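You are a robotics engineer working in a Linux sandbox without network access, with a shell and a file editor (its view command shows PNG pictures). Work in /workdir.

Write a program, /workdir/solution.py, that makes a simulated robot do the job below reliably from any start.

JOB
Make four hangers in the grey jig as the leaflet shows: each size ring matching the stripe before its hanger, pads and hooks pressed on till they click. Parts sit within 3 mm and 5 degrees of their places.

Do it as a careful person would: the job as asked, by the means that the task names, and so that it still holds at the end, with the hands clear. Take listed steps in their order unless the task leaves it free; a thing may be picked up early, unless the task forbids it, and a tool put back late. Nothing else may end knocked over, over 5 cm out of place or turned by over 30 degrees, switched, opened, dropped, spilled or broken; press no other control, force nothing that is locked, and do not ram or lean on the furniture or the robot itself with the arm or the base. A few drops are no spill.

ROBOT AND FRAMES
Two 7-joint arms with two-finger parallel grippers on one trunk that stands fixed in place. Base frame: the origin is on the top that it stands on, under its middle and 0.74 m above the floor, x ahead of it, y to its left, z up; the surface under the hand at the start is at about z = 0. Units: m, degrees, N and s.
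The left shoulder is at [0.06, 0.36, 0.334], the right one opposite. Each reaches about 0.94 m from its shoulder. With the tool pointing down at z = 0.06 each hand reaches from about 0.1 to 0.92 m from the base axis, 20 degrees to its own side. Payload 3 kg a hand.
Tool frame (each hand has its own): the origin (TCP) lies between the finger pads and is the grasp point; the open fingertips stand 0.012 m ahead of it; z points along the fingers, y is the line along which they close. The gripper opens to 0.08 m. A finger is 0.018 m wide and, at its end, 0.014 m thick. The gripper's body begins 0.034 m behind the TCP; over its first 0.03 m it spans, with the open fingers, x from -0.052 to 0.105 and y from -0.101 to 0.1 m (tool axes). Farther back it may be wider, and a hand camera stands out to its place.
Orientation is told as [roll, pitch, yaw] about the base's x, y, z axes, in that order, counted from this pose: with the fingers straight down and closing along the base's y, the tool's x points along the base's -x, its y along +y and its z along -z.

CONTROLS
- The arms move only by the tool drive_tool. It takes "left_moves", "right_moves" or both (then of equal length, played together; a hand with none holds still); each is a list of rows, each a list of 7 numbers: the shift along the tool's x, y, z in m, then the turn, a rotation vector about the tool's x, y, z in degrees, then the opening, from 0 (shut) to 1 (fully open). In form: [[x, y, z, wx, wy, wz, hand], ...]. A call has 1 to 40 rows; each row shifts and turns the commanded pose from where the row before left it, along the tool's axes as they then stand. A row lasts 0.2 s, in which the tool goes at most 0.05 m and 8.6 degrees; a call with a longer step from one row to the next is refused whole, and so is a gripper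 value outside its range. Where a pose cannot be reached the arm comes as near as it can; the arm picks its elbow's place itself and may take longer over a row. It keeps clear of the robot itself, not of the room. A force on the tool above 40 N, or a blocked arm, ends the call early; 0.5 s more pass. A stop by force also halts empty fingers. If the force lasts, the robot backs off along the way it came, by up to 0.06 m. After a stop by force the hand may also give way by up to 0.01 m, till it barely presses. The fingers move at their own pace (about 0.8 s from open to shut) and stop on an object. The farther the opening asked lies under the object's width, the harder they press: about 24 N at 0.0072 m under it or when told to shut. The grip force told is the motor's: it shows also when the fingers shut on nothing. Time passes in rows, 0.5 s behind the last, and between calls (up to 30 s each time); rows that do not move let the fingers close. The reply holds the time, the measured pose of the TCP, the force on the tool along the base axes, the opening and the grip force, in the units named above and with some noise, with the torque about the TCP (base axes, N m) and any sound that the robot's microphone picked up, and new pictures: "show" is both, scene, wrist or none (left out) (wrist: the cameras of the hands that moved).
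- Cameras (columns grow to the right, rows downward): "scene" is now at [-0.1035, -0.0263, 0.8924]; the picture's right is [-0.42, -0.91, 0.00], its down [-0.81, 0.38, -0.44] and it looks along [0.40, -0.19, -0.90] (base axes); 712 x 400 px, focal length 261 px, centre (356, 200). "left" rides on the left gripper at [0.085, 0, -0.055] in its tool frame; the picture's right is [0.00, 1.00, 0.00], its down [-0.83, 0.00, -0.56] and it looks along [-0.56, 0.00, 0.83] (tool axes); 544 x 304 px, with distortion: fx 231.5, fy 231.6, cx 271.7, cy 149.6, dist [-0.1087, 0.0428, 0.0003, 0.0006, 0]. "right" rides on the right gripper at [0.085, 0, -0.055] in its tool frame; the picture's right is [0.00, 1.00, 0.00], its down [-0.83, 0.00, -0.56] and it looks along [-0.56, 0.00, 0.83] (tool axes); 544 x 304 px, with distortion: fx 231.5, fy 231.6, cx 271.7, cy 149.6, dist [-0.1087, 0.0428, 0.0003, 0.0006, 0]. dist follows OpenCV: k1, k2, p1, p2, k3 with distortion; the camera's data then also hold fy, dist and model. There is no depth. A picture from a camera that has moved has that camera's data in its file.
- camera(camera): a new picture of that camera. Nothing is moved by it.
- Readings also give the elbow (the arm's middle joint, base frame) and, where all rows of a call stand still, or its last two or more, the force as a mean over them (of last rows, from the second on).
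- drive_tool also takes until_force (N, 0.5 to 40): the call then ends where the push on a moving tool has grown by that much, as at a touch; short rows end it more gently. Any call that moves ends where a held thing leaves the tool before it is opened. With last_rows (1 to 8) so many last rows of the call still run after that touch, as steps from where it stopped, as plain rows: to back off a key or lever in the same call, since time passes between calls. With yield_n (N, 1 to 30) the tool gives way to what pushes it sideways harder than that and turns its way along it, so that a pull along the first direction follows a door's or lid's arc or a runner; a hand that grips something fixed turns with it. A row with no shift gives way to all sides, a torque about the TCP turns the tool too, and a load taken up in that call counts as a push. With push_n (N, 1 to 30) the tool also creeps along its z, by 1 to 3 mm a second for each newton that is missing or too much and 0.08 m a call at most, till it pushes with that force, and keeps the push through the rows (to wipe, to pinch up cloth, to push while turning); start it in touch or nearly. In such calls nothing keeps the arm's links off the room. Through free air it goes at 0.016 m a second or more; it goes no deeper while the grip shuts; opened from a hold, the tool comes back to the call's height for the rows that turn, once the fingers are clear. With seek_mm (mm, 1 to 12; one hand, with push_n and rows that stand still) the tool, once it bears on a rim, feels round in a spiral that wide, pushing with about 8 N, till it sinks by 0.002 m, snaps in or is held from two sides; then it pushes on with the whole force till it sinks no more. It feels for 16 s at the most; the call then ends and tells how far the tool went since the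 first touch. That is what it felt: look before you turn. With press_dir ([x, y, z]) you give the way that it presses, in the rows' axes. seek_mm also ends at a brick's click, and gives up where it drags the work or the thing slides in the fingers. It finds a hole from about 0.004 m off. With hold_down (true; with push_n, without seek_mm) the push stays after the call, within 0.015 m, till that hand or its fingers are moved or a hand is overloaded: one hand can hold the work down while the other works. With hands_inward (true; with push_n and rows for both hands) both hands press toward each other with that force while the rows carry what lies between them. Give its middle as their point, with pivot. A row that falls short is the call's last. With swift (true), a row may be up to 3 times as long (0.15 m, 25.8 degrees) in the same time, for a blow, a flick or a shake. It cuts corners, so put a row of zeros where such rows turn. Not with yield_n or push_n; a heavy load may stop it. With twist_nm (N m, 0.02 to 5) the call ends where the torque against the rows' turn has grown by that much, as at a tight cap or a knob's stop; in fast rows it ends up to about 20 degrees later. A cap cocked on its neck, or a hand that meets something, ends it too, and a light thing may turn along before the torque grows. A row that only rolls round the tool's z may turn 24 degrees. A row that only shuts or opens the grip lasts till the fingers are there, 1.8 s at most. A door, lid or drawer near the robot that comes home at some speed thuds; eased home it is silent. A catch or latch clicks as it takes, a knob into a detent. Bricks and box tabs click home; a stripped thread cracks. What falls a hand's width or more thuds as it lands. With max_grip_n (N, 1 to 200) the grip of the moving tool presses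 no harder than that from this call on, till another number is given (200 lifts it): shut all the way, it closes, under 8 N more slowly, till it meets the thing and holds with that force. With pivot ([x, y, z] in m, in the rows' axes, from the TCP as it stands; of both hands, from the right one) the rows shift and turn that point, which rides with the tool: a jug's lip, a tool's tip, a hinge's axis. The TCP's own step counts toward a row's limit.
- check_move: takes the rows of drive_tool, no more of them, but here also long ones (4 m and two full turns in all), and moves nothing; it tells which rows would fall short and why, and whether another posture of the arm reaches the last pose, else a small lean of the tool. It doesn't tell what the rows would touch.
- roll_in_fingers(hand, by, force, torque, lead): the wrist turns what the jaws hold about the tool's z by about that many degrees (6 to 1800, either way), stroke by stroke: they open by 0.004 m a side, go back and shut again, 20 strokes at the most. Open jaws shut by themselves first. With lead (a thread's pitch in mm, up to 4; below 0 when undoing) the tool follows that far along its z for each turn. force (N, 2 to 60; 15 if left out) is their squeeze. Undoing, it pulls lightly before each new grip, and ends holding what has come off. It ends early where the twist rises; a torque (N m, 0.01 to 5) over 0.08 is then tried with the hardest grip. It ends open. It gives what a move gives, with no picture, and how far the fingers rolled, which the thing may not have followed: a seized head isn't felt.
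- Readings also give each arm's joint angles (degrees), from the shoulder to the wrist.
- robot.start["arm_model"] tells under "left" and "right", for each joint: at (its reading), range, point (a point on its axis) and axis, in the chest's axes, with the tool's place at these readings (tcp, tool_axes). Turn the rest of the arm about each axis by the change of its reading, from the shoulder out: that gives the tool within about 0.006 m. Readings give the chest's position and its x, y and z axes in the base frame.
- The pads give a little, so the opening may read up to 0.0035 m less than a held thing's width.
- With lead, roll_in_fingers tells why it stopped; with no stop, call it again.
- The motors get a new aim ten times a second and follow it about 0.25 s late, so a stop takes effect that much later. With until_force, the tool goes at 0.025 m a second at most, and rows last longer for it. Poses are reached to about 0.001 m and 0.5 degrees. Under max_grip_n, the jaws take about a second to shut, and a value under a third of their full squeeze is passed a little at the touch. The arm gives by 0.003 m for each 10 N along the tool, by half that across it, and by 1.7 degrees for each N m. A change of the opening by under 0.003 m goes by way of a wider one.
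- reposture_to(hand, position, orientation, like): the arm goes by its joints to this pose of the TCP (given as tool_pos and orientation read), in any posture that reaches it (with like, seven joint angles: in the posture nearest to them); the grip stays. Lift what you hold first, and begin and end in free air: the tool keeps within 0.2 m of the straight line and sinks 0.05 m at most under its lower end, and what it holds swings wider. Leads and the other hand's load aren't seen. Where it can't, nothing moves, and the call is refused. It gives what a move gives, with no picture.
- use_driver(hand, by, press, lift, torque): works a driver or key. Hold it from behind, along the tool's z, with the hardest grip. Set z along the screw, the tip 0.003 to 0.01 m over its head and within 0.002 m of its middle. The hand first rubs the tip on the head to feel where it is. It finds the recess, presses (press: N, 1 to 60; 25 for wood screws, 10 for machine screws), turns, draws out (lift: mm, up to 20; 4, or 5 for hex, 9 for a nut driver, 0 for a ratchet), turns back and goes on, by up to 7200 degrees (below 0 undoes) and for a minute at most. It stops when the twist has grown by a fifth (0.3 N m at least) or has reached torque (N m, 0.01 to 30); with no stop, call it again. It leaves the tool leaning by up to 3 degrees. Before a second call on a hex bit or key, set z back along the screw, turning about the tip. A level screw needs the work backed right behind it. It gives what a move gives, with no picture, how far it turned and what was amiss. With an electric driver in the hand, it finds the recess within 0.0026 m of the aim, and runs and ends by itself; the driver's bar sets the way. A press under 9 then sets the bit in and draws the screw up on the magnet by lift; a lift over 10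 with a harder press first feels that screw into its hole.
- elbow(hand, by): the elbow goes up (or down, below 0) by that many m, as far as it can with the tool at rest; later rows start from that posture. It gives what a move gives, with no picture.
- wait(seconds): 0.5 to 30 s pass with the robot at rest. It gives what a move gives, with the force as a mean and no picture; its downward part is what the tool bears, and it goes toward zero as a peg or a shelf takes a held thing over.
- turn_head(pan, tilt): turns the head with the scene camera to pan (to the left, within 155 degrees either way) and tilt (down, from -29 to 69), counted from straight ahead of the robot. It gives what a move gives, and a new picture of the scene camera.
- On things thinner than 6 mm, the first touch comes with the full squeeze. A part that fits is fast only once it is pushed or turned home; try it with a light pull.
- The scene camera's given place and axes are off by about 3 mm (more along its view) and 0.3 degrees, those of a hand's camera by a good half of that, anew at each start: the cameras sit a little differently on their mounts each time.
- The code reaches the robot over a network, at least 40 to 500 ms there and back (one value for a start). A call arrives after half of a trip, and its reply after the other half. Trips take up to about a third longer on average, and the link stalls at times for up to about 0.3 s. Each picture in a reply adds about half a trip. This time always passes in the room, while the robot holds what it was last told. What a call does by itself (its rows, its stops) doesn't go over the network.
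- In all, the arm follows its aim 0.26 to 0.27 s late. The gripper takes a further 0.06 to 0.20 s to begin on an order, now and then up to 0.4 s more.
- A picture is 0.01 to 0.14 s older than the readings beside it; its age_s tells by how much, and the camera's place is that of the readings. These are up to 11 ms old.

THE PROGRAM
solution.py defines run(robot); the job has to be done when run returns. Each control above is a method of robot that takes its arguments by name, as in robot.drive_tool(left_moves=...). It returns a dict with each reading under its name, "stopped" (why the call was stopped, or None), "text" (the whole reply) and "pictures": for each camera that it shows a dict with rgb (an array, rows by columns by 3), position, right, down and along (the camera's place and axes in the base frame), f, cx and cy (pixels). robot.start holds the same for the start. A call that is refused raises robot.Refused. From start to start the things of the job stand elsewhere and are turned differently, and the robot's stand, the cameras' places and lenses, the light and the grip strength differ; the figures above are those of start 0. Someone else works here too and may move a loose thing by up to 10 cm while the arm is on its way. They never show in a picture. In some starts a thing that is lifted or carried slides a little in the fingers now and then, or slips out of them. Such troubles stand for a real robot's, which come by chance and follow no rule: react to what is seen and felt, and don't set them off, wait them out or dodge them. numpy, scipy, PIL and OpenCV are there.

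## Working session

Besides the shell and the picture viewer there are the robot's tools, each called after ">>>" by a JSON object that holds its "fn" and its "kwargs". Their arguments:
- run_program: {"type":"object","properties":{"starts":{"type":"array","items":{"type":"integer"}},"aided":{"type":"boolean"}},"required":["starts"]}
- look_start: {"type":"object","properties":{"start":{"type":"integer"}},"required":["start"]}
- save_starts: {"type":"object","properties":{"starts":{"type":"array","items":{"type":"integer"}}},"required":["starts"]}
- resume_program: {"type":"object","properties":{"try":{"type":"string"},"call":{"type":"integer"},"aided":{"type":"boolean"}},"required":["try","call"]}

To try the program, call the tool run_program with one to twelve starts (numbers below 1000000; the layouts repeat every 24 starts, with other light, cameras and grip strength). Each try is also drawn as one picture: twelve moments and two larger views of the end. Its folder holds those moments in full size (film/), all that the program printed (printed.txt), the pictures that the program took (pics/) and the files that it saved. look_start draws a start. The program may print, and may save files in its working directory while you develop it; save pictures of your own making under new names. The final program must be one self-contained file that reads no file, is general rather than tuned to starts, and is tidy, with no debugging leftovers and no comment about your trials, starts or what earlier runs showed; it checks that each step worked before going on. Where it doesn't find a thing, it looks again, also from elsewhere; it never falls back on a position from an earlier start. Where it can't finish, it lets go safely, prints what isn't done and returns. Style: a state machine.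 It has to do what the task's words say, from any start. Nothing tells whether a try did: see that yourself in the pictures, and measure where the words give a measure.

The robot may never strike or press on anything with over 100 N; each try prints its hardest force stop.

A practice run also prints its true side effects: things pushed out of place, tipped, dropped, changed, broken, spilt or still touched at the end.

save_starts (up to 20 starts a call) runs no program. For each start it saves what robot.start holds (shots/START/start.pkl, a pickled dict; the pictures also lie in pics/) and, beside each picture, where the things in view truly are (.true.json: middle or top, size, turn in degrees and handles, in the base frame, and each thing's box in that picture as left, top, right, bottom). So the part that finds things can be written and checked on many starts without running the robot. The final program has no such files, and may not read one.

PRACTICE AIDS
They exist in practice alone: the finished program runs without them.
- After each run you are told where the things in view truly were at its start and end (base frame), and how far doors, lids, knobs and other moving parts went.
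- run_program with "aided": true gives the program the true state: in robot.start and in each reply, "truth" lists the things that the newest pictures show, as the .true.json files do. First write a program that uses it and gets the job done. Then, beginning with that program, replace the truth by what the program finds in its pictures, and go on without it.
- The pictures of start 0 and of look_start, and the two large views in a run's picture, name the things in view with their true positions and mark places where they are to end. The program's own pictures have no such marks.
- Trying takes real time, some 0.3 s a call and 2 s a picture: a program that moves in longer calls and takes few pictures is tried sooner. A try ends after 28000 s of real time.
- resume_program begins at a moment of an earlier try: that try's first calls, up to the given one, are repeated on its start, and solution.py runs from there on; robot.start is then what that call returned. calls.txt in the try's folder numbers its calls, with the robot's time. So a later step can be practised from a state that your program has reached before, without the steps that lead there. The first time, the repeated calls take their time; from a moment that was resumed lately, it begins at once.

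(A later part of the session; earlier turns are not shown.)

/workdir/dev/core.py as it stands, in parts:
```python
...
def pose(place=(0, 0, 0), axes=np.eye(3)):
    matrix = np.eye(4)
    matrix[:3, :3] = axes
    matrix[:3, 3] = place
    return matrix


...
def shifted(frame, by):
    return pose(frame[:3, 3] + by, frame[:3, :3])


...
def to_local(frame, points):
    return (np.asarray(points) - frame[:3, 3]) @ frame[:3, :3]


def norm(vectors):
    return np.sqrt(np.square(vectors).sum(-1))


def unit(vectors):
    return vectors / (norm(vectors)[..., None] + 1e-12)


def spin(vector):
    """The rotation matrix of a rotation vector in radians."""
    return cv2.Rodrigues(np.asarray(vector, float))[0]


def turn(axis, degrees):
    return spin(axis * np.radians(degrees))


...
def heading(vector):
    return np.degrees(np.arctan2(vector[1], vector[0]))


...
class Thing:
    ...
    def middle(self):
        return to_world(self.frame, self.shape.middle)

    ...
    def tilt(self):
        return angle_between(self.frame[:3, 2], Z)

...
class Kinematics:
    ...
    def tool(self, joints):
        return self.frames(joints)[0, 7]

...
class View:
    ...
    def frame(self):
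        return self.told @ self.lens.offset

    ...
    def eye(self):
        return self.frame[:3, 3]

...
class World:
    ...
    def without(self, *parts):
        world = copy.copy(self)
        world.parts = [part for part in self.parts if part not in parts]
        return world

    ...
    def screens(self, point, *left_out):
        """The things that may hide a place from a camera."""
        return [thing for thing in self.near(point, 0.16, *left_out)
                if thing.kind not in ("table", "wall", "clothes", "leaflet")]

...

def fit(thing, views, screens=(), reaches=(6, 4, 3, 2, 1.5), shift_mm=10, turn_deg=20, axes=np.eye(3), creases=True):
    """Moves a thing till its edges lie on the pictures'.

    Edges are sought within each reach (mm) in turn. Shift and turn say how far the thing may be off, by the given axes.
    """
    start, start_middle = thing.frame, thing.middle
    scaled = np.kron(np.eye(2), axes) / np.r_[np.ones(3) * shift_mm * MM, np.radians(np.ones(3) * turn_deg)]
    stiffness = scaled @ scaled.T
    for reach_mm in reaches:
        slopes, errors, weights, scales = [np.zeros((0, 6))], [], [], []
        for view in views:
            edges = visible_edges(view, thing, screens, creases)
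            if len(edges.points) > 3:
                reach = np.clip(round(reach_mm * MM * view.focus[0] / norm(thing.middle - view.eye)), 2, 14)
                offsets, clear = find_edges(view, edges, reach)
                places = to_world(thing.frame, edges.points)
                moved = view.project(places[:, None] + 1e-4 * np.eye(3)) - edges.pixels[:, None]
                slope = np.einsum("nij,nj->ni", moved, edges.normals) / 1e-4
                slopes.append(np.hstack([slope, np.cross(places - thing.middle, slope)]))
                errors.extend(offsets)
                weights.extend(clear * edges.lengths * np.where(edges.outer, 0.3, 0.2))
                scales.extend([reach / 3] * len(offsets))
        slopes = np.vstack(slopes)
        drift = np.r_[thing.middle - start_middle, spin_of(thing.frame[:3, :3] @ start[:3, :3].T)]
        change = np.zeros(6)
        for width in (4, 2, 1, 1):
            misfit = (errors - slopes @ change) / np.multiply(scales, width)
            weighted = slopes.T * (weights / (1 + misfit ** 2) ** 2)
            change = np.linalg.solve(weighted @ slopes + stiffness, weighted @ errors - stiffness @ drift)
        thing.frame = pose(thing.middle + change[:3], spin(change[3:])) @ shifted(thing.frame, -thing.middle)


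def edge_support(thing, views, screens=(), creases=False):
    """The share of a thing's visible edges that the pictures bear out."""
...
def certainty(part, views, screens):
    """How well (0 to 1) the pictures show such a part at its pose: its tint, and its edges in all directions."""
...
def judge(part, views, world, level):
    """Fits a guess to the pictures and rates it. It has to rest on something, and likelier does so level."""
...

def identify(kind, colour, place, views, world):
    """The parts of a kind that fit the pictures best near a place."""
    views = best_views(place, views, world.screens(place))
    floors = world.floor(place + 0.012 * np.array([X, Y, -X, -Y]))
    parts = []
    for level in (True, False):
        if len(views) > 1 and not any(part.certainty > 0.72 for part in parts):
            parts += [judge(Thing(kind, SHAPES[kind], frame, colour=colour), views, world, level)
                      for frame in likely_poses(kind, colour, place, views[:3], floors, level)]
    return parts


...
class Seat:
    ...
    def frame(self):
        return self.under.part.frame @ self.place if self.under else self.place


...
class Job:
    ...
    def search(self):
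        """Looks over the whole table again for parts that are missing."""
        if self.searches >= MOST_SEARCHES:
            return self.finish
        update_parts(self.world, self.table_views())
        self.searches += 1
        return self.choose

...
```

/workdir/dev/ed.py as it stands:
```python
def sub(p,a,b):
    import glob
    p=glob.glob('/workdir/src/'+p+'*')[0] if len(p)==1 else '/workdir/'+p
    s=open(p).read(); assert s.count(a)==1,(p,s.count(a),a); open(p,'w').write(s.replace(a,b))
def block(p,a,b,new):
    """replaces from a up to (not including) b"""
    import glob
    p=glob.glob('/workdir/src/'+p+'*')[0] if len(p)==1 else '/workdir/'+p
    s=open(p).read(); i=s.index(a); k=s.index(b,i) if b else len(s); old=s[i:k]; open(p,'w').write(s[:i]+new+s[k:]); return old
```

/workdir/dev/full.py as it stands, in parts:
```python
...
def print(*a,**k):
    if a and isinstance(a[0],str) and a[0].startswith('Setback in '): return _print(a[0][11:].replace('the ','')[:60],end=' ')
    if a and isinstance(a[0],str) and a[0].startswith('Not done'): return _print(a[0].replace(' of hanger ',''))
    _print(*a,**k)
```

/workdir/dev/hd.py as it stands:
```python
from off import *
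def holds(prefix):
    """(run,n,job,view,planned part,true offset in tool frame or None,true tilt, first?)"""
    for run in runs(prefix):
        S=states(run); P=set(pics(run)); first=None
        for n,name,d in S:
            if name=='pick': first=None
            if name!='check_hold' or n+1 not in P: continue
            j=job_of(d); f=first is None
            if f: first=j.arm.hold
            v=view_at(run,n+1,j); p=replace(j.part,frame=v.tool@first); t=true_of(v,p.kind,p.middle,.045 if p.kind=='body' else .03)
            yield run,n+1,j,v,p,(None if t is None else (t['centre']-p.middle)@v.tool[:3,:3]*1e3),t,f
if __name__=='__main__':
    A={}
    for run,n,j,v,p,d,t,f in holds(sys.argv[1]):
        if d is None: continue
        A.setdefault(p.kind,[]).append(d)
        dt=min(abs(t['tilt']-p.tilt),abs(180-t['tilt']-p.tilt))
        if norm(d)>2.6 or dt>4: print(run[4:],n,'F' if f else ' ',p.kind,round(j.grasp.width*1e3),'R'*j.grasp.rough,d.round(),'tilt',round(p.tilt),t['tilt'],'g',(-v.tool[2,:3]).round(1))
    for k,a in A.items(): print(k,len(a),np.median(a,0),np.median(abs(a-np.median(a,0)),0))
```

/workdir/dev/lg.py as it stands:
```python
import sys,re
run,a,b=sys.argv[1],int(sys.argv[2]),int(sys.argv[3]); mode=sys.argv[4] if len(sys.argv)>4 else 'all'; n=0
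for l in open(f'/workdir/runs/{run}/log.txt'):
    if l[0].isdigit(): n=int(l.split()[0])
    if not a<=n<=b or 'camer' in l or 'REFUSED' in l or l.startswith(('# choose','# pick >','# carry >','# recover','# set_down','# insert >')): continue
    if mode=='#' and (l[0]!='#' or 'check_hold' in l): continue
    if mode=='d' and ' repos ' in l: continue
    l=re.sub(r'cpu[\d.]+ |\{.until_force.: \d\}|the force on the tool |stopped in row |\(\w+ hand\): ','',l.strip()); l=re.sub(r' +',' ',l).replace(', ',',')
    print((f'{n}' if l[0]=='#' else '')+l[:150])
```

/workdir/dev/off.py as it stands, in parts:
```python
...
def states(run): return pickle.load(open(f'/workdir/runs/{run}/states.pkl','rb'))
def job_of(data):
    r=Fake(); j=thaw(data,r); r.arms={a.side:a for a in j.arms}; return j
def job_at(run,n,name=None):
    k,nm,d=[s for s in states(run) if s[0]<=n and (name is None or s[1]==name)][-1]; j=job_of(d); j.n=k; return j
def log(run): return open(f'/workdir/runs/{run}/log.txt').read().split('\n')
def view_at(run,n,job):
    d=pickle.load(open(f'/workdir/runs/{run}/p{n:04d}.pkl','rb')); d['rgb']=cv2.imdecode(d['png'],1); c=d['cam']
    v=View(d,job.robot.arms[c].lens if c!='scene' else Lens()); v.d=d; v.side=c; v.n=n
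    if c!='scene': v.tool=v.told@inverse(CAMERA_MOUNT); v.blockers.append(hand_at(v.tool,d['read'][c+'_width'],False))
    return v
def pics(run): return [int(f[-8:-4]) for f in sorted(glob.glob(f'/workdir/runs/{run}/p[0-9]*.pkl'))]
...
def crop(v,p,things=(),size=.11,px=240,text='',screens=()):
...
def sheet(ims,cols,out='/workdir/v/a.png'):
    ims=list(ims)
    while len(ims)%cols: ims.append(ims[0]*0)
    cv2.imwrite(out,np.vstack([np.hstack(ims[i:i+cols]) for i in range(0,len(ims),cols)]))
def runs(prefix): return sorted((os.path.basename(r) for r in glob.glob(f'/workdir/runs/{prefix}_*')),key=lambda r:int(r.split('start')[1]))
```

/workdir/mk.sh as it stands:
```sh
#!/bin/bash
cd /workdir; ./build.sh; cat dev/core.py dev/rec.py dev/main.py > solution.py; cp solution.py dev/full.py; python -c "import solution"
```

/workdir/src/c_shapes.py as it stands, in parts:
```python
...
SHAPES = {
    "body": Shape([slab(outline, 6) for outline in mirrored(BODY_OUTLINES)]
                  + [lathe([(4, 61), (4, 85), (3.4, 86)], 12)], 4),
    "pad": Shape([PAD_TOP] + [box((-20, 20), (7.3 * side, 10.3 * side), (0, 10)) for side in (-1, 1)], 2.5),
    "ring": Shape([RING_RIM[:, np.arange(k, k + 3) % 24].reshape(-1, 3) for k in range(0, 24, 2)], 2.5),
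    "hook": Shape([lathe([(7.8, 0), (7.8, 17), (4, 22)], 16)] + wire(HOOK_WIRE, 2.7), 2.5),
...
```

```bash
cd /workdir/dev && export OMP_NUM_THREADS=1 OPENBLAS_NUM_THREADS=1 && cat > x.py <<'EOF'
from ed import *
sub('g','''def fit(thing, views, screens=(), reaches=(6, 4, 3, 2, 1.5), shift_mm=10, turn_deg=20, axes=np.eye(3), creases=True):
''','''def fit(thing, views, screens=(), reaches=(6, 4, 3, 2, 1.5), shift_mm=10, turn_deg=20, about=None, creases=True):
''')
sub('g','''Shift and turn say how far the thing may be off, by the given axes.
    """
    start, start_middle = thing.frame, thing.middle
    scaled = np.kron(np.eye(2), axes) /''','''Shift and turn say how far the thing may be off, along and about
    the axes of the given frame; without one, of the base's axes through its middle.
    """
    start, about = thing.frame, pose(thing.middle) if about is None else about
    pivot = about[:3, 3]
    scaled = np.kron(np.eye(2), about[:3, :3]) /''')
sub('g','np.cross(places - thing.middle, slope)','np.cross(places - pivot, slope)')
sub('g','np.r_[thing.middle - start_middle,','np.r_[pivot - about[:3, 3],')
sub('g','''        thing.frame = pose(thing.middle + change[:3], spin(change[3:])) @ shifted(thing.frame, -thing.middle)
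''','''        thing.frame = pose(pivot + change[:3], spin(change[3:])) @ shifted(thing.frame, -pivot)
        pivot = pivot + change[:3]
''')
sub('i','''def identify(kind''','''def seen_in_hand(part, tool, width, view):
    """A held part as the hand's camera shows it: it may have slid downward and, held by a thin place, have swung."""
    down = unit(tool[:3, 1] * tool[2, 1] - Z)
    about = pose(tool[:3, 3], np.column_stack([np.cross(tool[:3, 1], down), tool[:3, 1], down]))
    swing = 3 if width < 0.009 else 0.1
    guesses = [replace(part, frame=shifted(part.frame, slide * down)) for slide in np.arange(0, part.shape.radius / 3, 0.003)]
    for guess in guesses:
        fit(guess, [view], reaches=(2 + swing, 2, 1.5, 1), shift_mm=(0.15, 0.2, 2), turn_deg=(swing, 0.3, swing), about=about)
    return max(guesses, key=lambda guess: edge_support(guess, [view], creases=True))


def identify(kind''')
EOF
python x.py; grep -n "axes=" ../src/[hiz]_*.py | grep fit; cd ..; ./mk.sh; cd dev; cat > p8.py <<'EOF'
from hd import *
A={}
for run,n,j,v,p,d,t,f in holds(sys.argv[1]):
    if d is None or j.grasp.rough: continue
    s=seen_in_hand(p,v.tool,v.d['read'][v.side+'_width'],v); e=(t['centre']-s.middle)@v.tool[:3,:3]*1e3; sup=[edge_support(x,[v],creases=True) for x in(p,s)]
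    A.setdefault((p.kind,round(j.grasp.width*1e3)),[]).append(np.r_[e,sup,s.tilt-t['tilt'],norm(d),norm(e)])
    if norm(d)>2.6 or norm(e)>2.2: print(run[9:],n,p.kind,round(j.grasp.width*1e3),d.round(),e.round(),'t',round(p.tilt),round(s.tilt),t['tilt'],np.round(sup,2),'BAD'*int(norm(e)>2.2))
for k,a in A.items(): print(k,len(a),np.median(a,0).round(2),np.percentile(np.array(a)[:,4],[0,10]).round(2))
EOF
python p8.py 022
```

```text
../src/z_job.py:101:        fit(seen, [view], reaches=(5, 3, 2, 1.5, 1), shift_mm=(3, 0.2, 3), turn_deg=(0.3, 3, 0.3), axes=arm.tool[:3, :3])
2 86 body 12 [-1. -1.  0.] [-1. -1. -5.] t 1 0 1 [0.34 0.76] BAD
2 143 body 8 [1. 1. 3.] [ 1.  1. -0.] t 11 10 11 [0.14 0.59] 
2 149 body 8 [2. 0. 3.] [ 1.  0. -1.] t 0 1 0 [0.16 0.59] 
2 154 body 8 [3. 1. 3.] [2. 0. 0.] t 11 11 11 [0.09 0.57] 
2 228 body 8 [-0. -1.  3.] [ 0. -1.  0.] t 85 85 85 [0.23 0.56] 
2 234 body 8 [-1. -1.  4.] [-0. -1.  0.] t 85 83 83 [0.05 0.53] 
5 75 body 12 [0. 0. 0.] [ 1. -0. -3.] t 1 1 1 [0.59 0.74] BAD
5 80 body 12 [ 0.  0. -1.] [ 0.  0. -3.] t 0 0 0 [0.71 0.82] BAD
5 150 body 12 [ 1.  0. -0.] [-0. -0. -4.] t 0 0 0 [0.36 0.75] BAD
5 202 pad 21 [1. 0. 0.] [-1.  0. -6.] t 0 0 0 [0.23 0.36] BAD
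5 329 pad 21 [-0. -0.  0.] [-0. -1. -5.] t 0 1 1 [0.34 0.46] BAD
5 371 pad 21 [ 0. -0. -0.] [ 1. -0. -5.] t 0 0 2 [0.37 0.38] BAD
5 656 ring 22 [ 0. -0.  3.] [ 0. -0.  0.] t 0 0 180 [0.02 0.66] 
6 86 body 12 [ 0. -0.  0.] [-0.  0. -3.] t 0 1 0 [0.16 0.81] BAD
6 112 body 12 [ 1. -0. -0.] [-0.  0. -4.] t 0 1 1 [0.12 0.72] BAD
6 119 body 12 [ 2. -1. -0.] [ 1. -0. -2.] t 0 1 1 [0.12 0.87] BAD
6 143 body 12 [-0.  0. -0.] [-1.  1. -2.] t 0 0 0 [0.18 0.84] BAD
6 286 pad 21 [-1. -0.  0.] [-1. -0. -6.] t 1 1 0 [0.27 0.38] BAD
6 344 pad 21 [-0. -1. -0.] [-0. -1. -6.] t 0 0 2 [0.31 0.44] BAD
6 662 ring 22 [-2.  0. -1.] [-3.  0.  1.] t 0 1 1 [0.44 0.65] BAD
6 670 ring 22 [-2. -0. -1.] [-3.  0.  0.] t 0 0 1 [0.39 0.62] BAD
6 780 ring 22 [-1. -0.  3.] [-1. -1.  2.] t 8 8 1 [0.1  0.55] 
6 784 ring 22 [-1. -0.  3.] [-1. -0.  2.] t 1 1 9 [0.17 0.42] 
6 850 hook 5 [ 1. -0. -0.] [ 2. -0. -2.] t 0 0 0 [0.42 0.66] BAD
10 62 body 12 [ 1. -0.  0.] [ 1. -0. -2.] t 0 0 0 [0.63 0.71] BAD
10 85 body 12 [ 1. -0.  0.] [ 1. -1. -5.] t 0 1 0 [0.54 0.74] BAD
10 148 body 12 [ 1. -0. -0.] [ 0. -0. -4.] t 0 0 1 [0.62 0.76] BAD
10 525 pad 40 [-0.  1. -1.] [-4.  1.  3.] t 118 118 119 [0.19 0.37] BAD
10 553 pad 40 [-0. -0. -1.] [ 2. -0. -2.] t 9 9 9 [0.46 0.78] BAD
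12 61 body 12 [ 0.  0. -0.] [ 1.  0. -4.] t 0 0 1 [0.55 0.64] BAD
12 66 body 12 [0. 1. 0.] [ 1.  1. -3.] t 0 0 1 [0.58 0.7 ] BAD
12 93 body 12 [1. 0. 3.] [ 1. -0. -0.] t 0 0 1 [0.29 0.8 ] 
12 114 body 12 [ 1.  0. -0.] [ 0. -0. -3.] t 0 0 0 [0.44 0.72] BAD
12 142 body 12 [ 1. -0.  3.] [ 1. -1.  0.] t 0 0 1 [0.34 0.77] 
12 379 pad 21 [-0. -0. -1.] [ 1. -0. -6.] t 0 0 0 [0.37 0.39] BAD
12 612 hook 5 [-1. -3. -1.] [-1. -0. -1.] t 0 5 5 [0.07 0.55] 
12 617 hook 5 [-2. -2. -1.] [-2.  0. -1.] t 0 5 6 [0.1 0.5] 
12 622 hook 5 [-3. -0. -2.] [-3.  0. -0.] t 0 1 4 [0.26 0.43] BAD
12 730 hook 16 [-0. -0. -1.] [ 2.  0. -2.] t 0 1 0 [0.32 0.75] BAD
16 86 body 12 [ 2. -0. 40.] [2. 1. 1.] t 0 1 1 [0.07 0.78] BAD
16 92 body 12 [ 3. -1. 40.] [ 2.  0. -2.] t 0 1 1 [0.13 0.73] BAD
16 97 body 12 [ 3.  0. 40.] [ 3.  1. -1.] t 0 1 2 [0.1  0.67] BAD
16 102 body 12 [ 3.  1. 40.] [3. 1. 4.] t 0 0 2 [0.07 0.68] BAD
16 107 body 12 [ 4. -0. 40.] [ 4.  0. -1.] t 0 1 2 [0.08 0.67] BAD
16 112 body 12 [ 3. -0. 40.] [3. 0. 3.] t 0 1 2 [0.1  0.68] BAD
16 135 body 12 [-2. -1.  3.] [-0. -1.  0.] t 2 2 2 [0.66 0.82] 
16 140 body 12 [-1. -1.  4.] [ 0. -1.  0.] t 0 0 0 [0.6 0.8] 
16 159 body 12 [ 0. -1. -0.] [ 0. -1. -3.] t 0 0 1 [0.52 0.76] BAD
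16 213 body 12 [-0.  0.  3.] [-0. -0. -1.] t 0 0 1 [0.36 0.75] 
16 218 body 12 [ 0. -0.  3.] [ 0. -0. -1.] t 0 0 1 [0.48 0.86] 
16 250 body 12 [-1.  0.  3.] [ 0.  0. -5.] t 0 0 0 [0.45 0.75] BAD
16 264 body 12 [-0.  0.  4.] [ 1.  0. -3.] t 0 0 0 [0.52 0.87] BAD
16 385 pad 21 [-1. -0. -0.] [ 0. -0. -5.] t 0 0 0 [0.27 0.37] BAD
16 434 pad 21 [-1. -0. -1.] [-1. -0. -7.] t 0 0 0 [0.31 0.44] BAD
16 759 hook 16 [-2.  0. -3.] [-2.  0. -2.] t 95 95 94 [0.5  0.54] BAD
16 917 hook 5 [-3.  1.  3.] [-2.  1.  0.] t 0 0 1 [0.5  0.79] 
16 922 hook 5 [-3. -1.  3.] [-2. -1.  2.] t 0 1 0 [0.46 0.63] BAD
19 71 body 12 [ 1. -0.  2.] [ 1. -0. -4.] t 0 0 1 [0.4  0.59] BAD
19 76 body 12 [-0. -0.  3.] [-0. -0.  0.] t 0 0 1 [0.58 0.8 ] 
19 95 body 12 [-1. -0.  0.] [-1. -0. -6.] t 0 0 1 [0.49 0.63] BAD
19 100 body 12 [-0. -0.  1.] [-1. -0. -2.] t 0 0 1 [0.63 0.8 ] BAD
19 119 body 12 [-1. -1. -0.] [-0. -1. -5.] t 1 0 1 [0.56 0.72] BAD
19 143 body 12 [ 0. -1.  2.] [-0. -1. -4.] t 0 0 1 [0.39 0.76] BAD
19 231 pad 40 [ 2.  0. -0.] [ 2.  0. -2.] t 0 0 0 [0.18 0.39] BAD
19 254 pad 21 [-2.  1. -1.] [-2.  1. -5.] t 0 0 0 [0.13 0.31] BAD
19 259 pad 21 [-2. -0. -1.] [-2.  0. -6.] t 0 0 0 [0.16 0.3 ] BAD
19 271 pad 21 [-1. -0. -0.] [-1. -0. -4.] t 3 3 2 [0.12 0.37] BAD
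19 277 pad 21 [-1. -0. -1.] [-2. -0. -5.] t 2 2 1 [0.14 0.35] BAD
19 279 pad 21 [-2.  1. -0.] [-2.  1. -4.] t 0 0 1 [0.11 0.33] BAD
19 284 pad 21 [-1.  0. -1.] [-1.  0. -5.] t 0 0 1 [0.14 0.4 ] BAD
19 393 pad 21 [-1. -0. -1.] [-1. -0. -7.] t 0 0 0 [0.16 0.27] BAD
19 481 pad 21 [ 1. -0. -1.] [ 2. -0. -5.] t 1 1 0 [0.25 0.33] BAD
19 503 pad 21 [ 1.  0. -0.] [ 2.  0. -1.] t 0 0 1 [0.3  0.53] BAD
19 534 pad 21 [ 1.  0. -1.] [ 1.  0. -5.] t 1 1 0 [0.24 0.43] BAD
19 554 pad 21 [-0.  1. -1.] [ 0.  1. -5.] t 1 1 0 [0.2  0.36] BAD
19 563 pad 21 [-0. -0. -1.] [ 1. -0. -9.] t 0 0 0 [0.14 0.26] BAD
19 701 hook 16 [ 2.  1. -0.] [2. 1. 0.] t 86 86 86 [0.48 0.54] BAD
19 731 hook 5 [-0. -3. -1.] [-0.  0. -2.] t 0 6 6 [0.12 0.4 ] 
19 736 hook 5 [ 2. -1. -0.] [ 2.  0. -5.] t 0 1 4 [0.16 0.63] BAD
19 756 hook 5 [-2. -2. -0.] [-2.  1.  1.] t 0 4 4 [0.06 0.68] BAD
19 855 hook 5 [ 1.  3. -0.] [ 1.  1. -1.] t 0 4 5 [0.05 0.58] BAD
21 78 body 12 [-0. -1.  1.] [-0. -0. -4.] t 1 1 0 [0.24 0.85] BAD
21 101 body 12 [ 1. -0.  0.] [ 1.  0. -3.] t 0 0 0 [0.28 0.82] BAD
21 125 body 12 [-3. -0.  4.] [-0.  0.  1.] t 0 0 0 [0.45 0.74] 
21 130 body 12 [-3. -0.  4.] [-1. -0.  0.] t 0 1 0 [0.47 0.72] 
22 93 body 12 [ 1. -0.  0.] [ 1.  0. -2.] t 0 1 0 [0.1  0.86] BAD
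22 248 pad 21 [-1. -1. -0.] [ 0. -1. -5.] t 0 0 0 [0.35 0.41] BAD
22 731 hook 16 [-1.  1. -2.] [ 2.  1. -4.] t 96 96 96 [0.47 0.62] BAD
23 159 body 12 [ 0. -0. -0.] [ 0. -0. -3.] t 0 0 1 [0.52 0.84] BAD
23 185 body 12 [ 1.  0. -1.] [ 0.  0. -3.] t 0 0 0 [0.69 0.81] BAD
23 230 pad 21 [-1. -1. -1.] [-2. -1. -6.] t 0 1 1 [0.32 0.46] BAD
('body', 12) 82 [ 0.39 -0.07 -1.54  0.46  0.8   0.06  1.11  2.03] [0.59 0.69]
('body', 8) 9 [ 0.7   0.06 -0.31  0.21  0.57  0.29  2.88  1.24] [0.51 0.53]
('pad', 21) 134 [-0.09  0.06 -0.49  0.33  0.45  0.11  1.01  1.09] [0.25 0.34]
('ring', 22) 81 [ 0.15 -0.01  0.24  0.44  0.71  0.11  0.98  0.98] [0.42 0.58]
('pad', 40) 20 [-0.05  0.15 -0.13  0.29  0.44  0.12  1.39  1.44] [0.26 0.36]
('hook', 16) 17 [ 0.43  0.09 -0.64  0.47  0.6   0.3   1.32  1.4 ] [0.47 0.51]
('hook', 5) 38 [-0.11 -0.05 -0.86  0.42  0.64 -0.15  1.31  1.45] [0.4  0.52]
```

```bash
cd /workdir/dev && export OMP_NUM_THREADS=1 OPENBLAS_NUM_THREADS=1 && cat > p9.py <<'EOF'
from off import *
ims=[]
for s,n in((2,86),(10,85),(19,95),(16,250),(5,202),(6,286),(19,563),(16,434)):
    run=f'022_start{s}'; j=job_at(run,n-1,'check_hold'); v=view_at(run,n,j); p=replace(j.part,frame=v.tool@j.grasp.hold)
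    ims+=[crop(v,v.tool[:3,3],[p],.14 if p.kind=='body' else .07,300,f'{s} {n}')]
sheet(ims,4)
EOF
python p9.py
```

```text
(no output)
```

View /workdir/v/a.png

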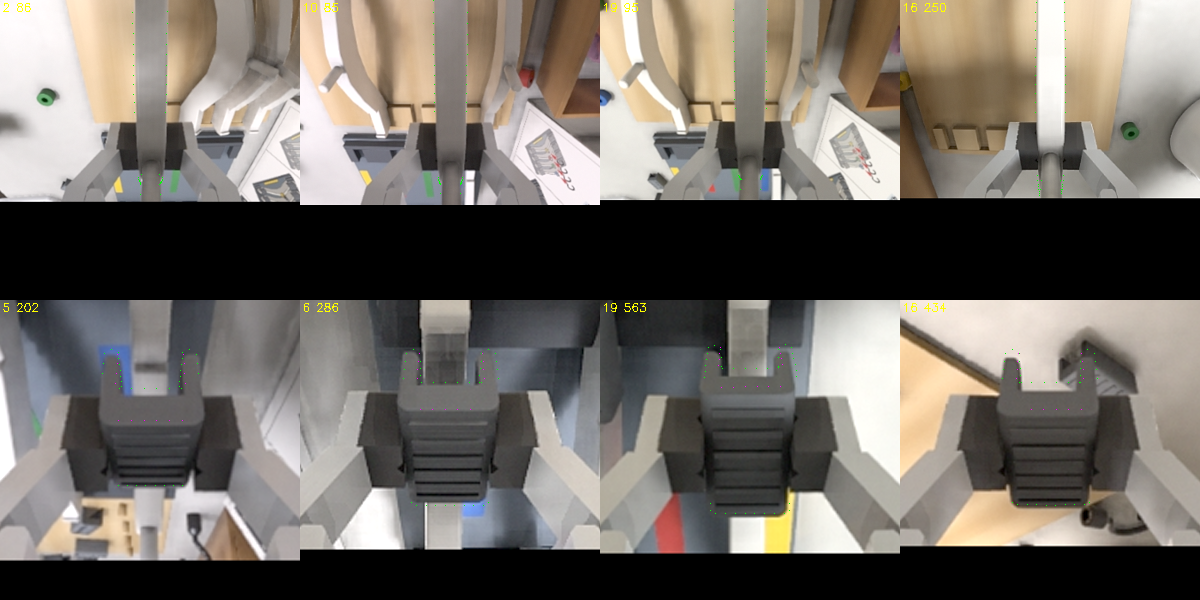

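```bash
cd /workdir/dev && export OMP_NUM_THREADS=1 OPENBLAS_NUM_THREADS=1 && cat > p8.py <<'EOF'
from hd import *
H=[h for h in holds(sys.argv[1]) if h[5] is not None and h[2].grasp.width<.006]
def ev(name,f):
    E=[]
    for run,n,j,v,p,d,t,first in H:
        s=f(replace(p),v); E.append(np.r_[(t['centre']-s.middle)*1e3,s.tilt-t['tilt'],(heading(s.frame[:,0])-t['yaw']+90)%180-90])
    E=np.array(E); h=norm(E[:,:2]); print(name,'horiz',np.percentile(h,[50,90,100]).round(1),'z',np.percentile(abs(E[:,2]),[50,90,100]).round(1),'tilt',np.percentile(abs(E[:,3]),[50,90,100]).round(1),'yaw',np.percentile(abs(E[:,4]),[50,90,100]).round(1))
ev('none',lambda p,v:p)
def mk(sh,tu,re=(5,3,2,1.5,1)):
    def f(p,v):
        tool=v.tool; down=unit(tool[:3,1]*tool[2,1]-Z); about=pose(tool[:3,3],np.column_stack([np.cross(tool[:3,1],down),tool[:3,1],down]))
        fit(p,[v],reaches=re,shift_mm=sh,turn_deg=tu,about=about); return p
    return f
for sh in((.05,.05,.05),(.05,.2,.5),(.15,.2,2),(.5,.2,.5)):
    for tu in((3,.05,.05),(3,.3,.3),(3,2,3)): ev((sh,tu),mk(sh,tu))
print([(round(to_local(j.grasp.frame,j.grasp.tool[:3,3])[2]*1e3),round(j.grasp.slant),t['tilt']) for run,n,j,v,p,d,t,first in H if first])
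for run in runs('022'): print([re.search(r'yaw(\S+) tilt(\S+)\s*$',l).groups() for l in log(run) if l.startswith('# release') and 'hook' in l and '0.121' in l])
EOF
python p8.py 022 | tr -d "'"; python lg.py 022_start19 745 780 d | cut -c1-170
```

```text
none horiz [1.  2.7 3.3] z [0.5 1.2 4.2] tilt [0.7 4.1 5.7] yaw [0.2 0.5 0.9]
((0.05, 0.05, 0.05), (3, 0.05, 0.05)) horiz [0.8 1.7 2.8] z [0.4 1.2 4.2] tilt [0.6 1.3 3.8] yaw [0.2 0.5 0.8]
((0.05, 0.05, 0.05), (3, 0.3, 0.3)) horiz [0.8 1.7 2.8] z [0.4 1.2 4.2] tilt [0.6 1.3 3.6] yaw [0.2 0.5 0.8]
((0.05, 0.05, 0.05), (3, 2, 3)) horiz [0.8 1.5 2.1] z [0.4 1.2 4.2] tilt [0.6 1.4 2.4] yaw [0.8 2.  2.6]
((0.05, 0.2, 0.5), (3, 0.05, 0.05)) horiz [0.8 1.7 2.8] z [0.5 0.9 4.2] tilt [0.6 1.3 3.1] yaw [0.2 0.5 0.8]
((0.05, 0.2, 0.5), (3, 0.3, 0.3)) horiz [0.8 1.7 2.8] z [0.5 0.9 4.2] tilt [0.6 1.3 3.4] yaw [0.2 0.5 0.8]
((0.05, 0.2, 0.5), (3, 2, 3)) horiz [0.8 1.5 2.1] z [0.4 1.  4.2] tilt [0.6 1.3 2.2] yaw [0.8 2.  2.4]
((0.15, 0.2, 2), (3, 0.05, 0.05)) horiz [0.8 1.7 2.8] z [0.8 1.7 3.6] tilt [0.5 1.2 3.2] yaw [0.2 0.5 0.8]
((0.15, 0.2, 2), (3, 0.3, 0.3)) horiz [0.8 1.7 2.8] z [0.8 1.7 3.4] tilt [0.6 1.2 3.2] yaw [0.2 0.5 0.8]
((0.15, 0.2, 2), (3, 2, 3)) horiz [0.7 1.6 2.4] z [0.9 1.9 5.6] tilt [0.6 1.2 1.7] yaw [0.9 2.  2.6]
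((0.5, 0.2, 0.5), (3, 0.05, 0.05)) horiz [0.8 1.7 2.5] z [0.5 1.  4.1] tilt [0.6 1.3 3.4] yaw [0.2 0.5 0.8]
((0.5, 0.2, 0.5), (3, 0.3, 0.3)) horiz [0.8 1.7 2.3] z [0.5 1.  4.1] tilt [0.6 1.2 3.5] yaw [0.2 0.5 0.8]
((0.5, 0.2, 0.5), (3, 2, 3)) horiz [0.8 1.5 2. ] z [0.4 1.  4.2] tilt [0.6 1.3 1.8] yaw [0.9 2.  2.3]
[(61, 12, 0), (61, 24, 0), (61, 24, 1), (61, 31, 0), (61, 12, 1), (61, 0, 0), (61, 0, 5), (61, 12, 1), (61, 0, 4), (61, 24, 1), (61, 0, 3), (61, 0, 4), (61, 0, 2), (61, 0, 5), (61, 35, 1), (61, 0, 0), (61, 0, 3), (66, 12, 1), (61, 0, 1)]
[]
[]
[(-90, 0), (-90, 0), (-90, 0)]
[(-172, 0), (-90, 0), (-90, 0), (-90, 0)]
[(-90, 0), (-90, 0), (-90, 0), (-90, 0)]
[(99, 0), (99, 0), (-90, 0), (-90, 0)]
[(-90, 0), (-90, 0), (-90, 0), (-90, 0)]
[]
[(44, 96), (44, 96), (-90, 0), (-90, 0)]
[(-90, 0), (-90, 0), (-90, 0), (-90, 0)]
747# inspect > plan hook[ 0.194 -0.649 0.035] yaw-66 tilt0 c0.76 TRUE d[-0.7 1.4 0.2] yaw-66 tilt0
747# plan > pick hook[ 0.194 -0.649 0.035] yaw-66 tilt0 c0.76 right w5 open21 roughFalse lean[0,0] -> hook of hanger 2 [ 0.363 -0.16 0.086]
749 drive r 1582.9 [0.1935,-0.6492,0.1459] [-0.1,0.3,113.9] [0.6,0.1,0.5] 0.0211
750 check r
751 drive r 1586.2 [0.1947,-0.6494,0.0953] [0.1,-0.1,114.2] [0.6,-0.2,0.0] 0.0211
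753 drive r 1588.8 [0.1928,-0.6485,0.0618] [0.1,-0.1,114.2] [0.5,0.9,-0.6] 0.0211
754 drive r 1590.3 [0.1928,-0.6484,0.0617] [0.1,-0.1,114.2] [0.4,-0.1,-0.5] 0.0052
755 drive r 1592.2 [0.1938,-0.6502,0.1459] [-0.2,-0.2,114.2] [-0.5,0.1,-0.2] 0.0052
756# check_hold > None hook[ 0.194 -0.652 0.119] yaw-66 tilt0 c0.76 TRUE d[0.6 2.7 0.2] yaw-66 tilt4
758 check r
759 drive r 1599.0 [0.3639,-0.1602,0.1822] [-0.1,0.1,89.8] [-0.4,0.4,0.8] 0.0053
760# check_hold > None hook[ 0.364 -0.162 0.155] yaw-90 tilt0 c0.76 TRUE d[ 55. 2.9 -34.5] yaw-90 tilt0
761 drive r 1601.1 [0.3631,-0.1589,0.1633] [0.2,-0.5,89.8] [-0.2,-0.4,0.3] 0.0053
762 drive r 1603.0 [0.3638,-0.1599,0.1593] [-0.1,0.1,90.3] [-0.5,-0.4,1.2] 0.0053 5 changed by as much as was asked; the commanded pose now l
763 drive r {'seek_mm': 4,'push_n': 10} 1611.1 [0.366,-0.1632,0.1474] [-0.6,0.4,90.1] [0.4,-0.1,0.8] 0.0053 3 it sank and bears again,or is held from 
764 drive r {'push_n': 15} 1613.5 [0.367,-0.1629,0.147] [-0.9,0.4,90.1] [0.2,-0.4,15.3] 0.0053
765 drive r {'push_n': 24} 1615.9 [0.3676,-0.1622,0.1465] [-1.1,0.3,90.1] [0.4,0.6,23.0] 0.0053
766 drive r 1617.9 [0.3603,-0.1601,0.164] [0.5,0.2,90.1] [-0.1,-0.2,-0.3] 0.0053
767# check_hold > None hook[ 0.36 -0.162 0.137] yaw-90 tilt1 c0.76 TRUE d[ 58.7 3. -15.8] yaw-90 tilt0
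768 drive r 1619.4 [0.3637,-0.1556,0.1645] [0.4,-0.3,90.1] [0.6,-1.2,0.1] 0.0053
769 drive r 1621.3 [0.3639,-0.1568,0.1592] [-0.1,-0.2,90.1] [0.6,0.3,1.3] 0.0053 6 changed by as much as was asked; the commanded pose now l
770 drive r {'seek_mm': 4,'push_n': 10} 1638.7 [0.3652,-0.1562,0.1592] [-0.6,0.0,91.1] [0.0,-1.7,8.7] 0.0052 {'the right tool went since the first tou
771 drive r 1640.2 [0.3608,-0.1564,0.1698] [0.1,-0.3,89.0] [-0.6,0.4,0.4] 0.0052
772# check_hold > None hook[ 0.361 -0.158 0.143] yaw-91 tilt0 c0.76 TRUE d[ 57.9 -0.7 -21.9] yaw-90 tilt0
773 drive r 1641.9 [0.3636,-0.1612,0.1647] [0.1,-0.3,89.9] [-0.7,1.0,0.4] 0.0052
774 drive r 1643.6 [0.3635,-0.1611,0.1595] [0.1,-0.3,89.8] [-0.9,0.0,1.5] 0.0052 5 changed by as much as was asked; the commanded pose now l
775 drive r {'seek_mm': 4,'push_n': 10} 1661.0 [0.3644,-0.1601,0.1595] [-0.1,0.2,90.6] [0.6,-1.7,6.8] 0.0053 {'the right tool went since the first tou
776 drive r 1662.5 [0.3628,-0.1622,0.1701] [0.2,-0.3,89.4] [-0.9,0.8,-0.1] 0.0053
777# check_hold > None hook[ 0.363 -0.164 0.143] yaw-91 tilt0 c0.76 TRUE d[ 56.2 4.6 -22.1] yaw-90 tilt0
777# TROUBLE insert the hook of hanger 2 did not go home hook[ 0.363 -0.164 0.143] yaw-91 tilt0 c0.76 TRUE d[ 56.2 4.6 -22.1] yaw-90 tilt0
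778 drive r 1664.2 [0.363,-0.1601,0.2018] [0.2,-0.3,89.9] [0.4,0.7,0.3] 0.0053
779# check_hold > None hook[ 0.363 -0.162 0.175] yaw-90 tilt0 c0.76 TRUE d[ 55.7 2.6 -53.7] yaw-90 tilt0
```

```bash
cd /workdir/dev && export OMP_NUM_THREADS=1 OPENBLAS_NUM_THREADS=1 && cat > p10.py <<'EOF'
from off import *
from multiprocessing import Pool
def work(run):
    S=states(run); P=pics(run); R=[]; rnd=np.random.default_rng(0)
    for (n,name,d),(n2,_,_) in zip(S,S[1:]):
        pp=[k for k in P if n<k<=n2]
        if name=='pick' and pp:
            j=job_of(d); v=view_at(run,pp[0],j); p=j.part; w=j.world.without(p); sc=w.screens(p.middle)
            for tag,q in(('via',p),('via-moved',replace(p,frame=shifted(p.frame,turn(Z,rnd.uniform(0,360))@X*rnd.uniform(.015,.04))))):
                s=judge(replace(q),[v],w,True); R.append((tag,p.kind,s.certainty,edge_support(s,[v],sc,True),norm(s.middle-q.middle)*1e3,run[9:],pp[0]))
        if name=='release' and pp:
            j=job_of(d)
            if not j.part.fitted: continue
            v=view_at(run,pp[0],j); p=replace(j.part,frame=j.goal); w=j.world.without(j.part); sc=w.screens(p.middle)
            E=[replace(p,frame=s.frame) for s in j.seats if not s.part and s.name[0]==p.kind and norm(s.frame[:3,3]-p.frame[:3,3])<.06]
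            for tag,q in[('seat',p)]+[('empty',e) for e in E[:1]]:
                if tag=='empty': sc=sc+[p]
                s=replace(q); fit(s,[v],sc,reaches=(2,1.5,1),shift_mm=.5,turn_deg=.5); R.append((tag,p.kind,certainty(s,[v],sc),edge_support(s,[v],sc,True),norm(s.middle-q.middle)*1e3,run[9:],pp[0]))
    return R
if __name__=='__main__':
    R=sum(Pool(2).map(work,runs(sys.argv[1])),[])
    for tag in('via','via-moved','seat','empty'):
        for k in SHAPES:
            a=np.array([r[2:5] for r in R if r[:2]==(tag,k)]); pc=[0,5,20,50] if tag in('via','seat') else [50,80,95,100]
            print(tag,k,len(a),'cert',np.percentile(a[:,0],pc).round(2),'edge',np.percentile(a[:,1],pc).round(2),'d',np.percentile(a[:,2],[50,95,100]).round(1))
EOF
python p10.py 022
```

```text
via body 45 cert [0.26 0.32 0.5  0.64] edge [0.49 0.59 0.71 0.76] d [0.6 2.4 7.6]
via pad 106 cert [0.1  0.28 0.44 0.55] edge [0.3  0.4  0.49 0.59] d [0.7 1.7 3. ]
via ring 45 cert [0.   0.58 0.61 0.71] edge [0.05 0.57 0.64 0.76] d [0.8 1.8 2. ]
via hook 43 cert [0.42 0.5  0.59 0.71] edge [0.54 0.57 0.67 0.76] d [0.7 2.  5.9]
via-moved body 45 cert [0.04 0.07 0.09 0.12] edge [0.24 0.35 0.4  0.43] d [ 2.7  8.4 14.8]
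via-moved pad 106 cert [0.04 0.09 0.18 0.42] edge [0.13 0.2  0.28 0.43] d [2.1 4.1 7.3]
via-moved ring 45 cert [0.02 0.03 0.07 0.1 ] edge [0.08 0.14 0.2  0.24] d [1.9 4.7 4.9]
via-moved hook 43 cert [0.01 0.03 0.08 0.15] edge [0.07 0.15 0.23 0.29] d [2.  4.3 5. ]
seat body 38 cert [0.46 0.5  0.58 0.68] edge [0.65 0.76 0.79 0.82] d [0.4 0.8 1.2]
seat pad 72 cert [0.3  0.36 0.38 0.41] edge [0.53 0.56 0.6  0.62] d [0.5 1.4 1.5]
seat ring 34 cert [0.23 0.42 0.53 0.6 ] edge [0.3  0.48 0.56 0.63] d [0.6 1.4 1.5]
seat hook 27 cert [0.43 0.46 0.55 0.59] edge [0.55 0.56 0.59 0.64] d [0.4 0.6 0.7]
empty body 29 cert [0.02 0.03 0.08 0.1 ] edge [0.04 0.09 0.12 0.13] d [0.2 0.4 0.6]
empty pad 53 cert [0.14 0.18 0.26 0.32] edge [0.25 0.33 0.44 0.48] d [0.7 1.2 1.3]
empty ring 21 cert [0.02 0.03 0.03 0.04] edge [0.1  0.13 0.14 0.18] d [0.1 0.4 0.5]
empty hook 21 cert [0.06 0.1  0.11 0.12] edge [0.09 0.13 0.21 0.21] d [0.2 0.5 0.5]
```

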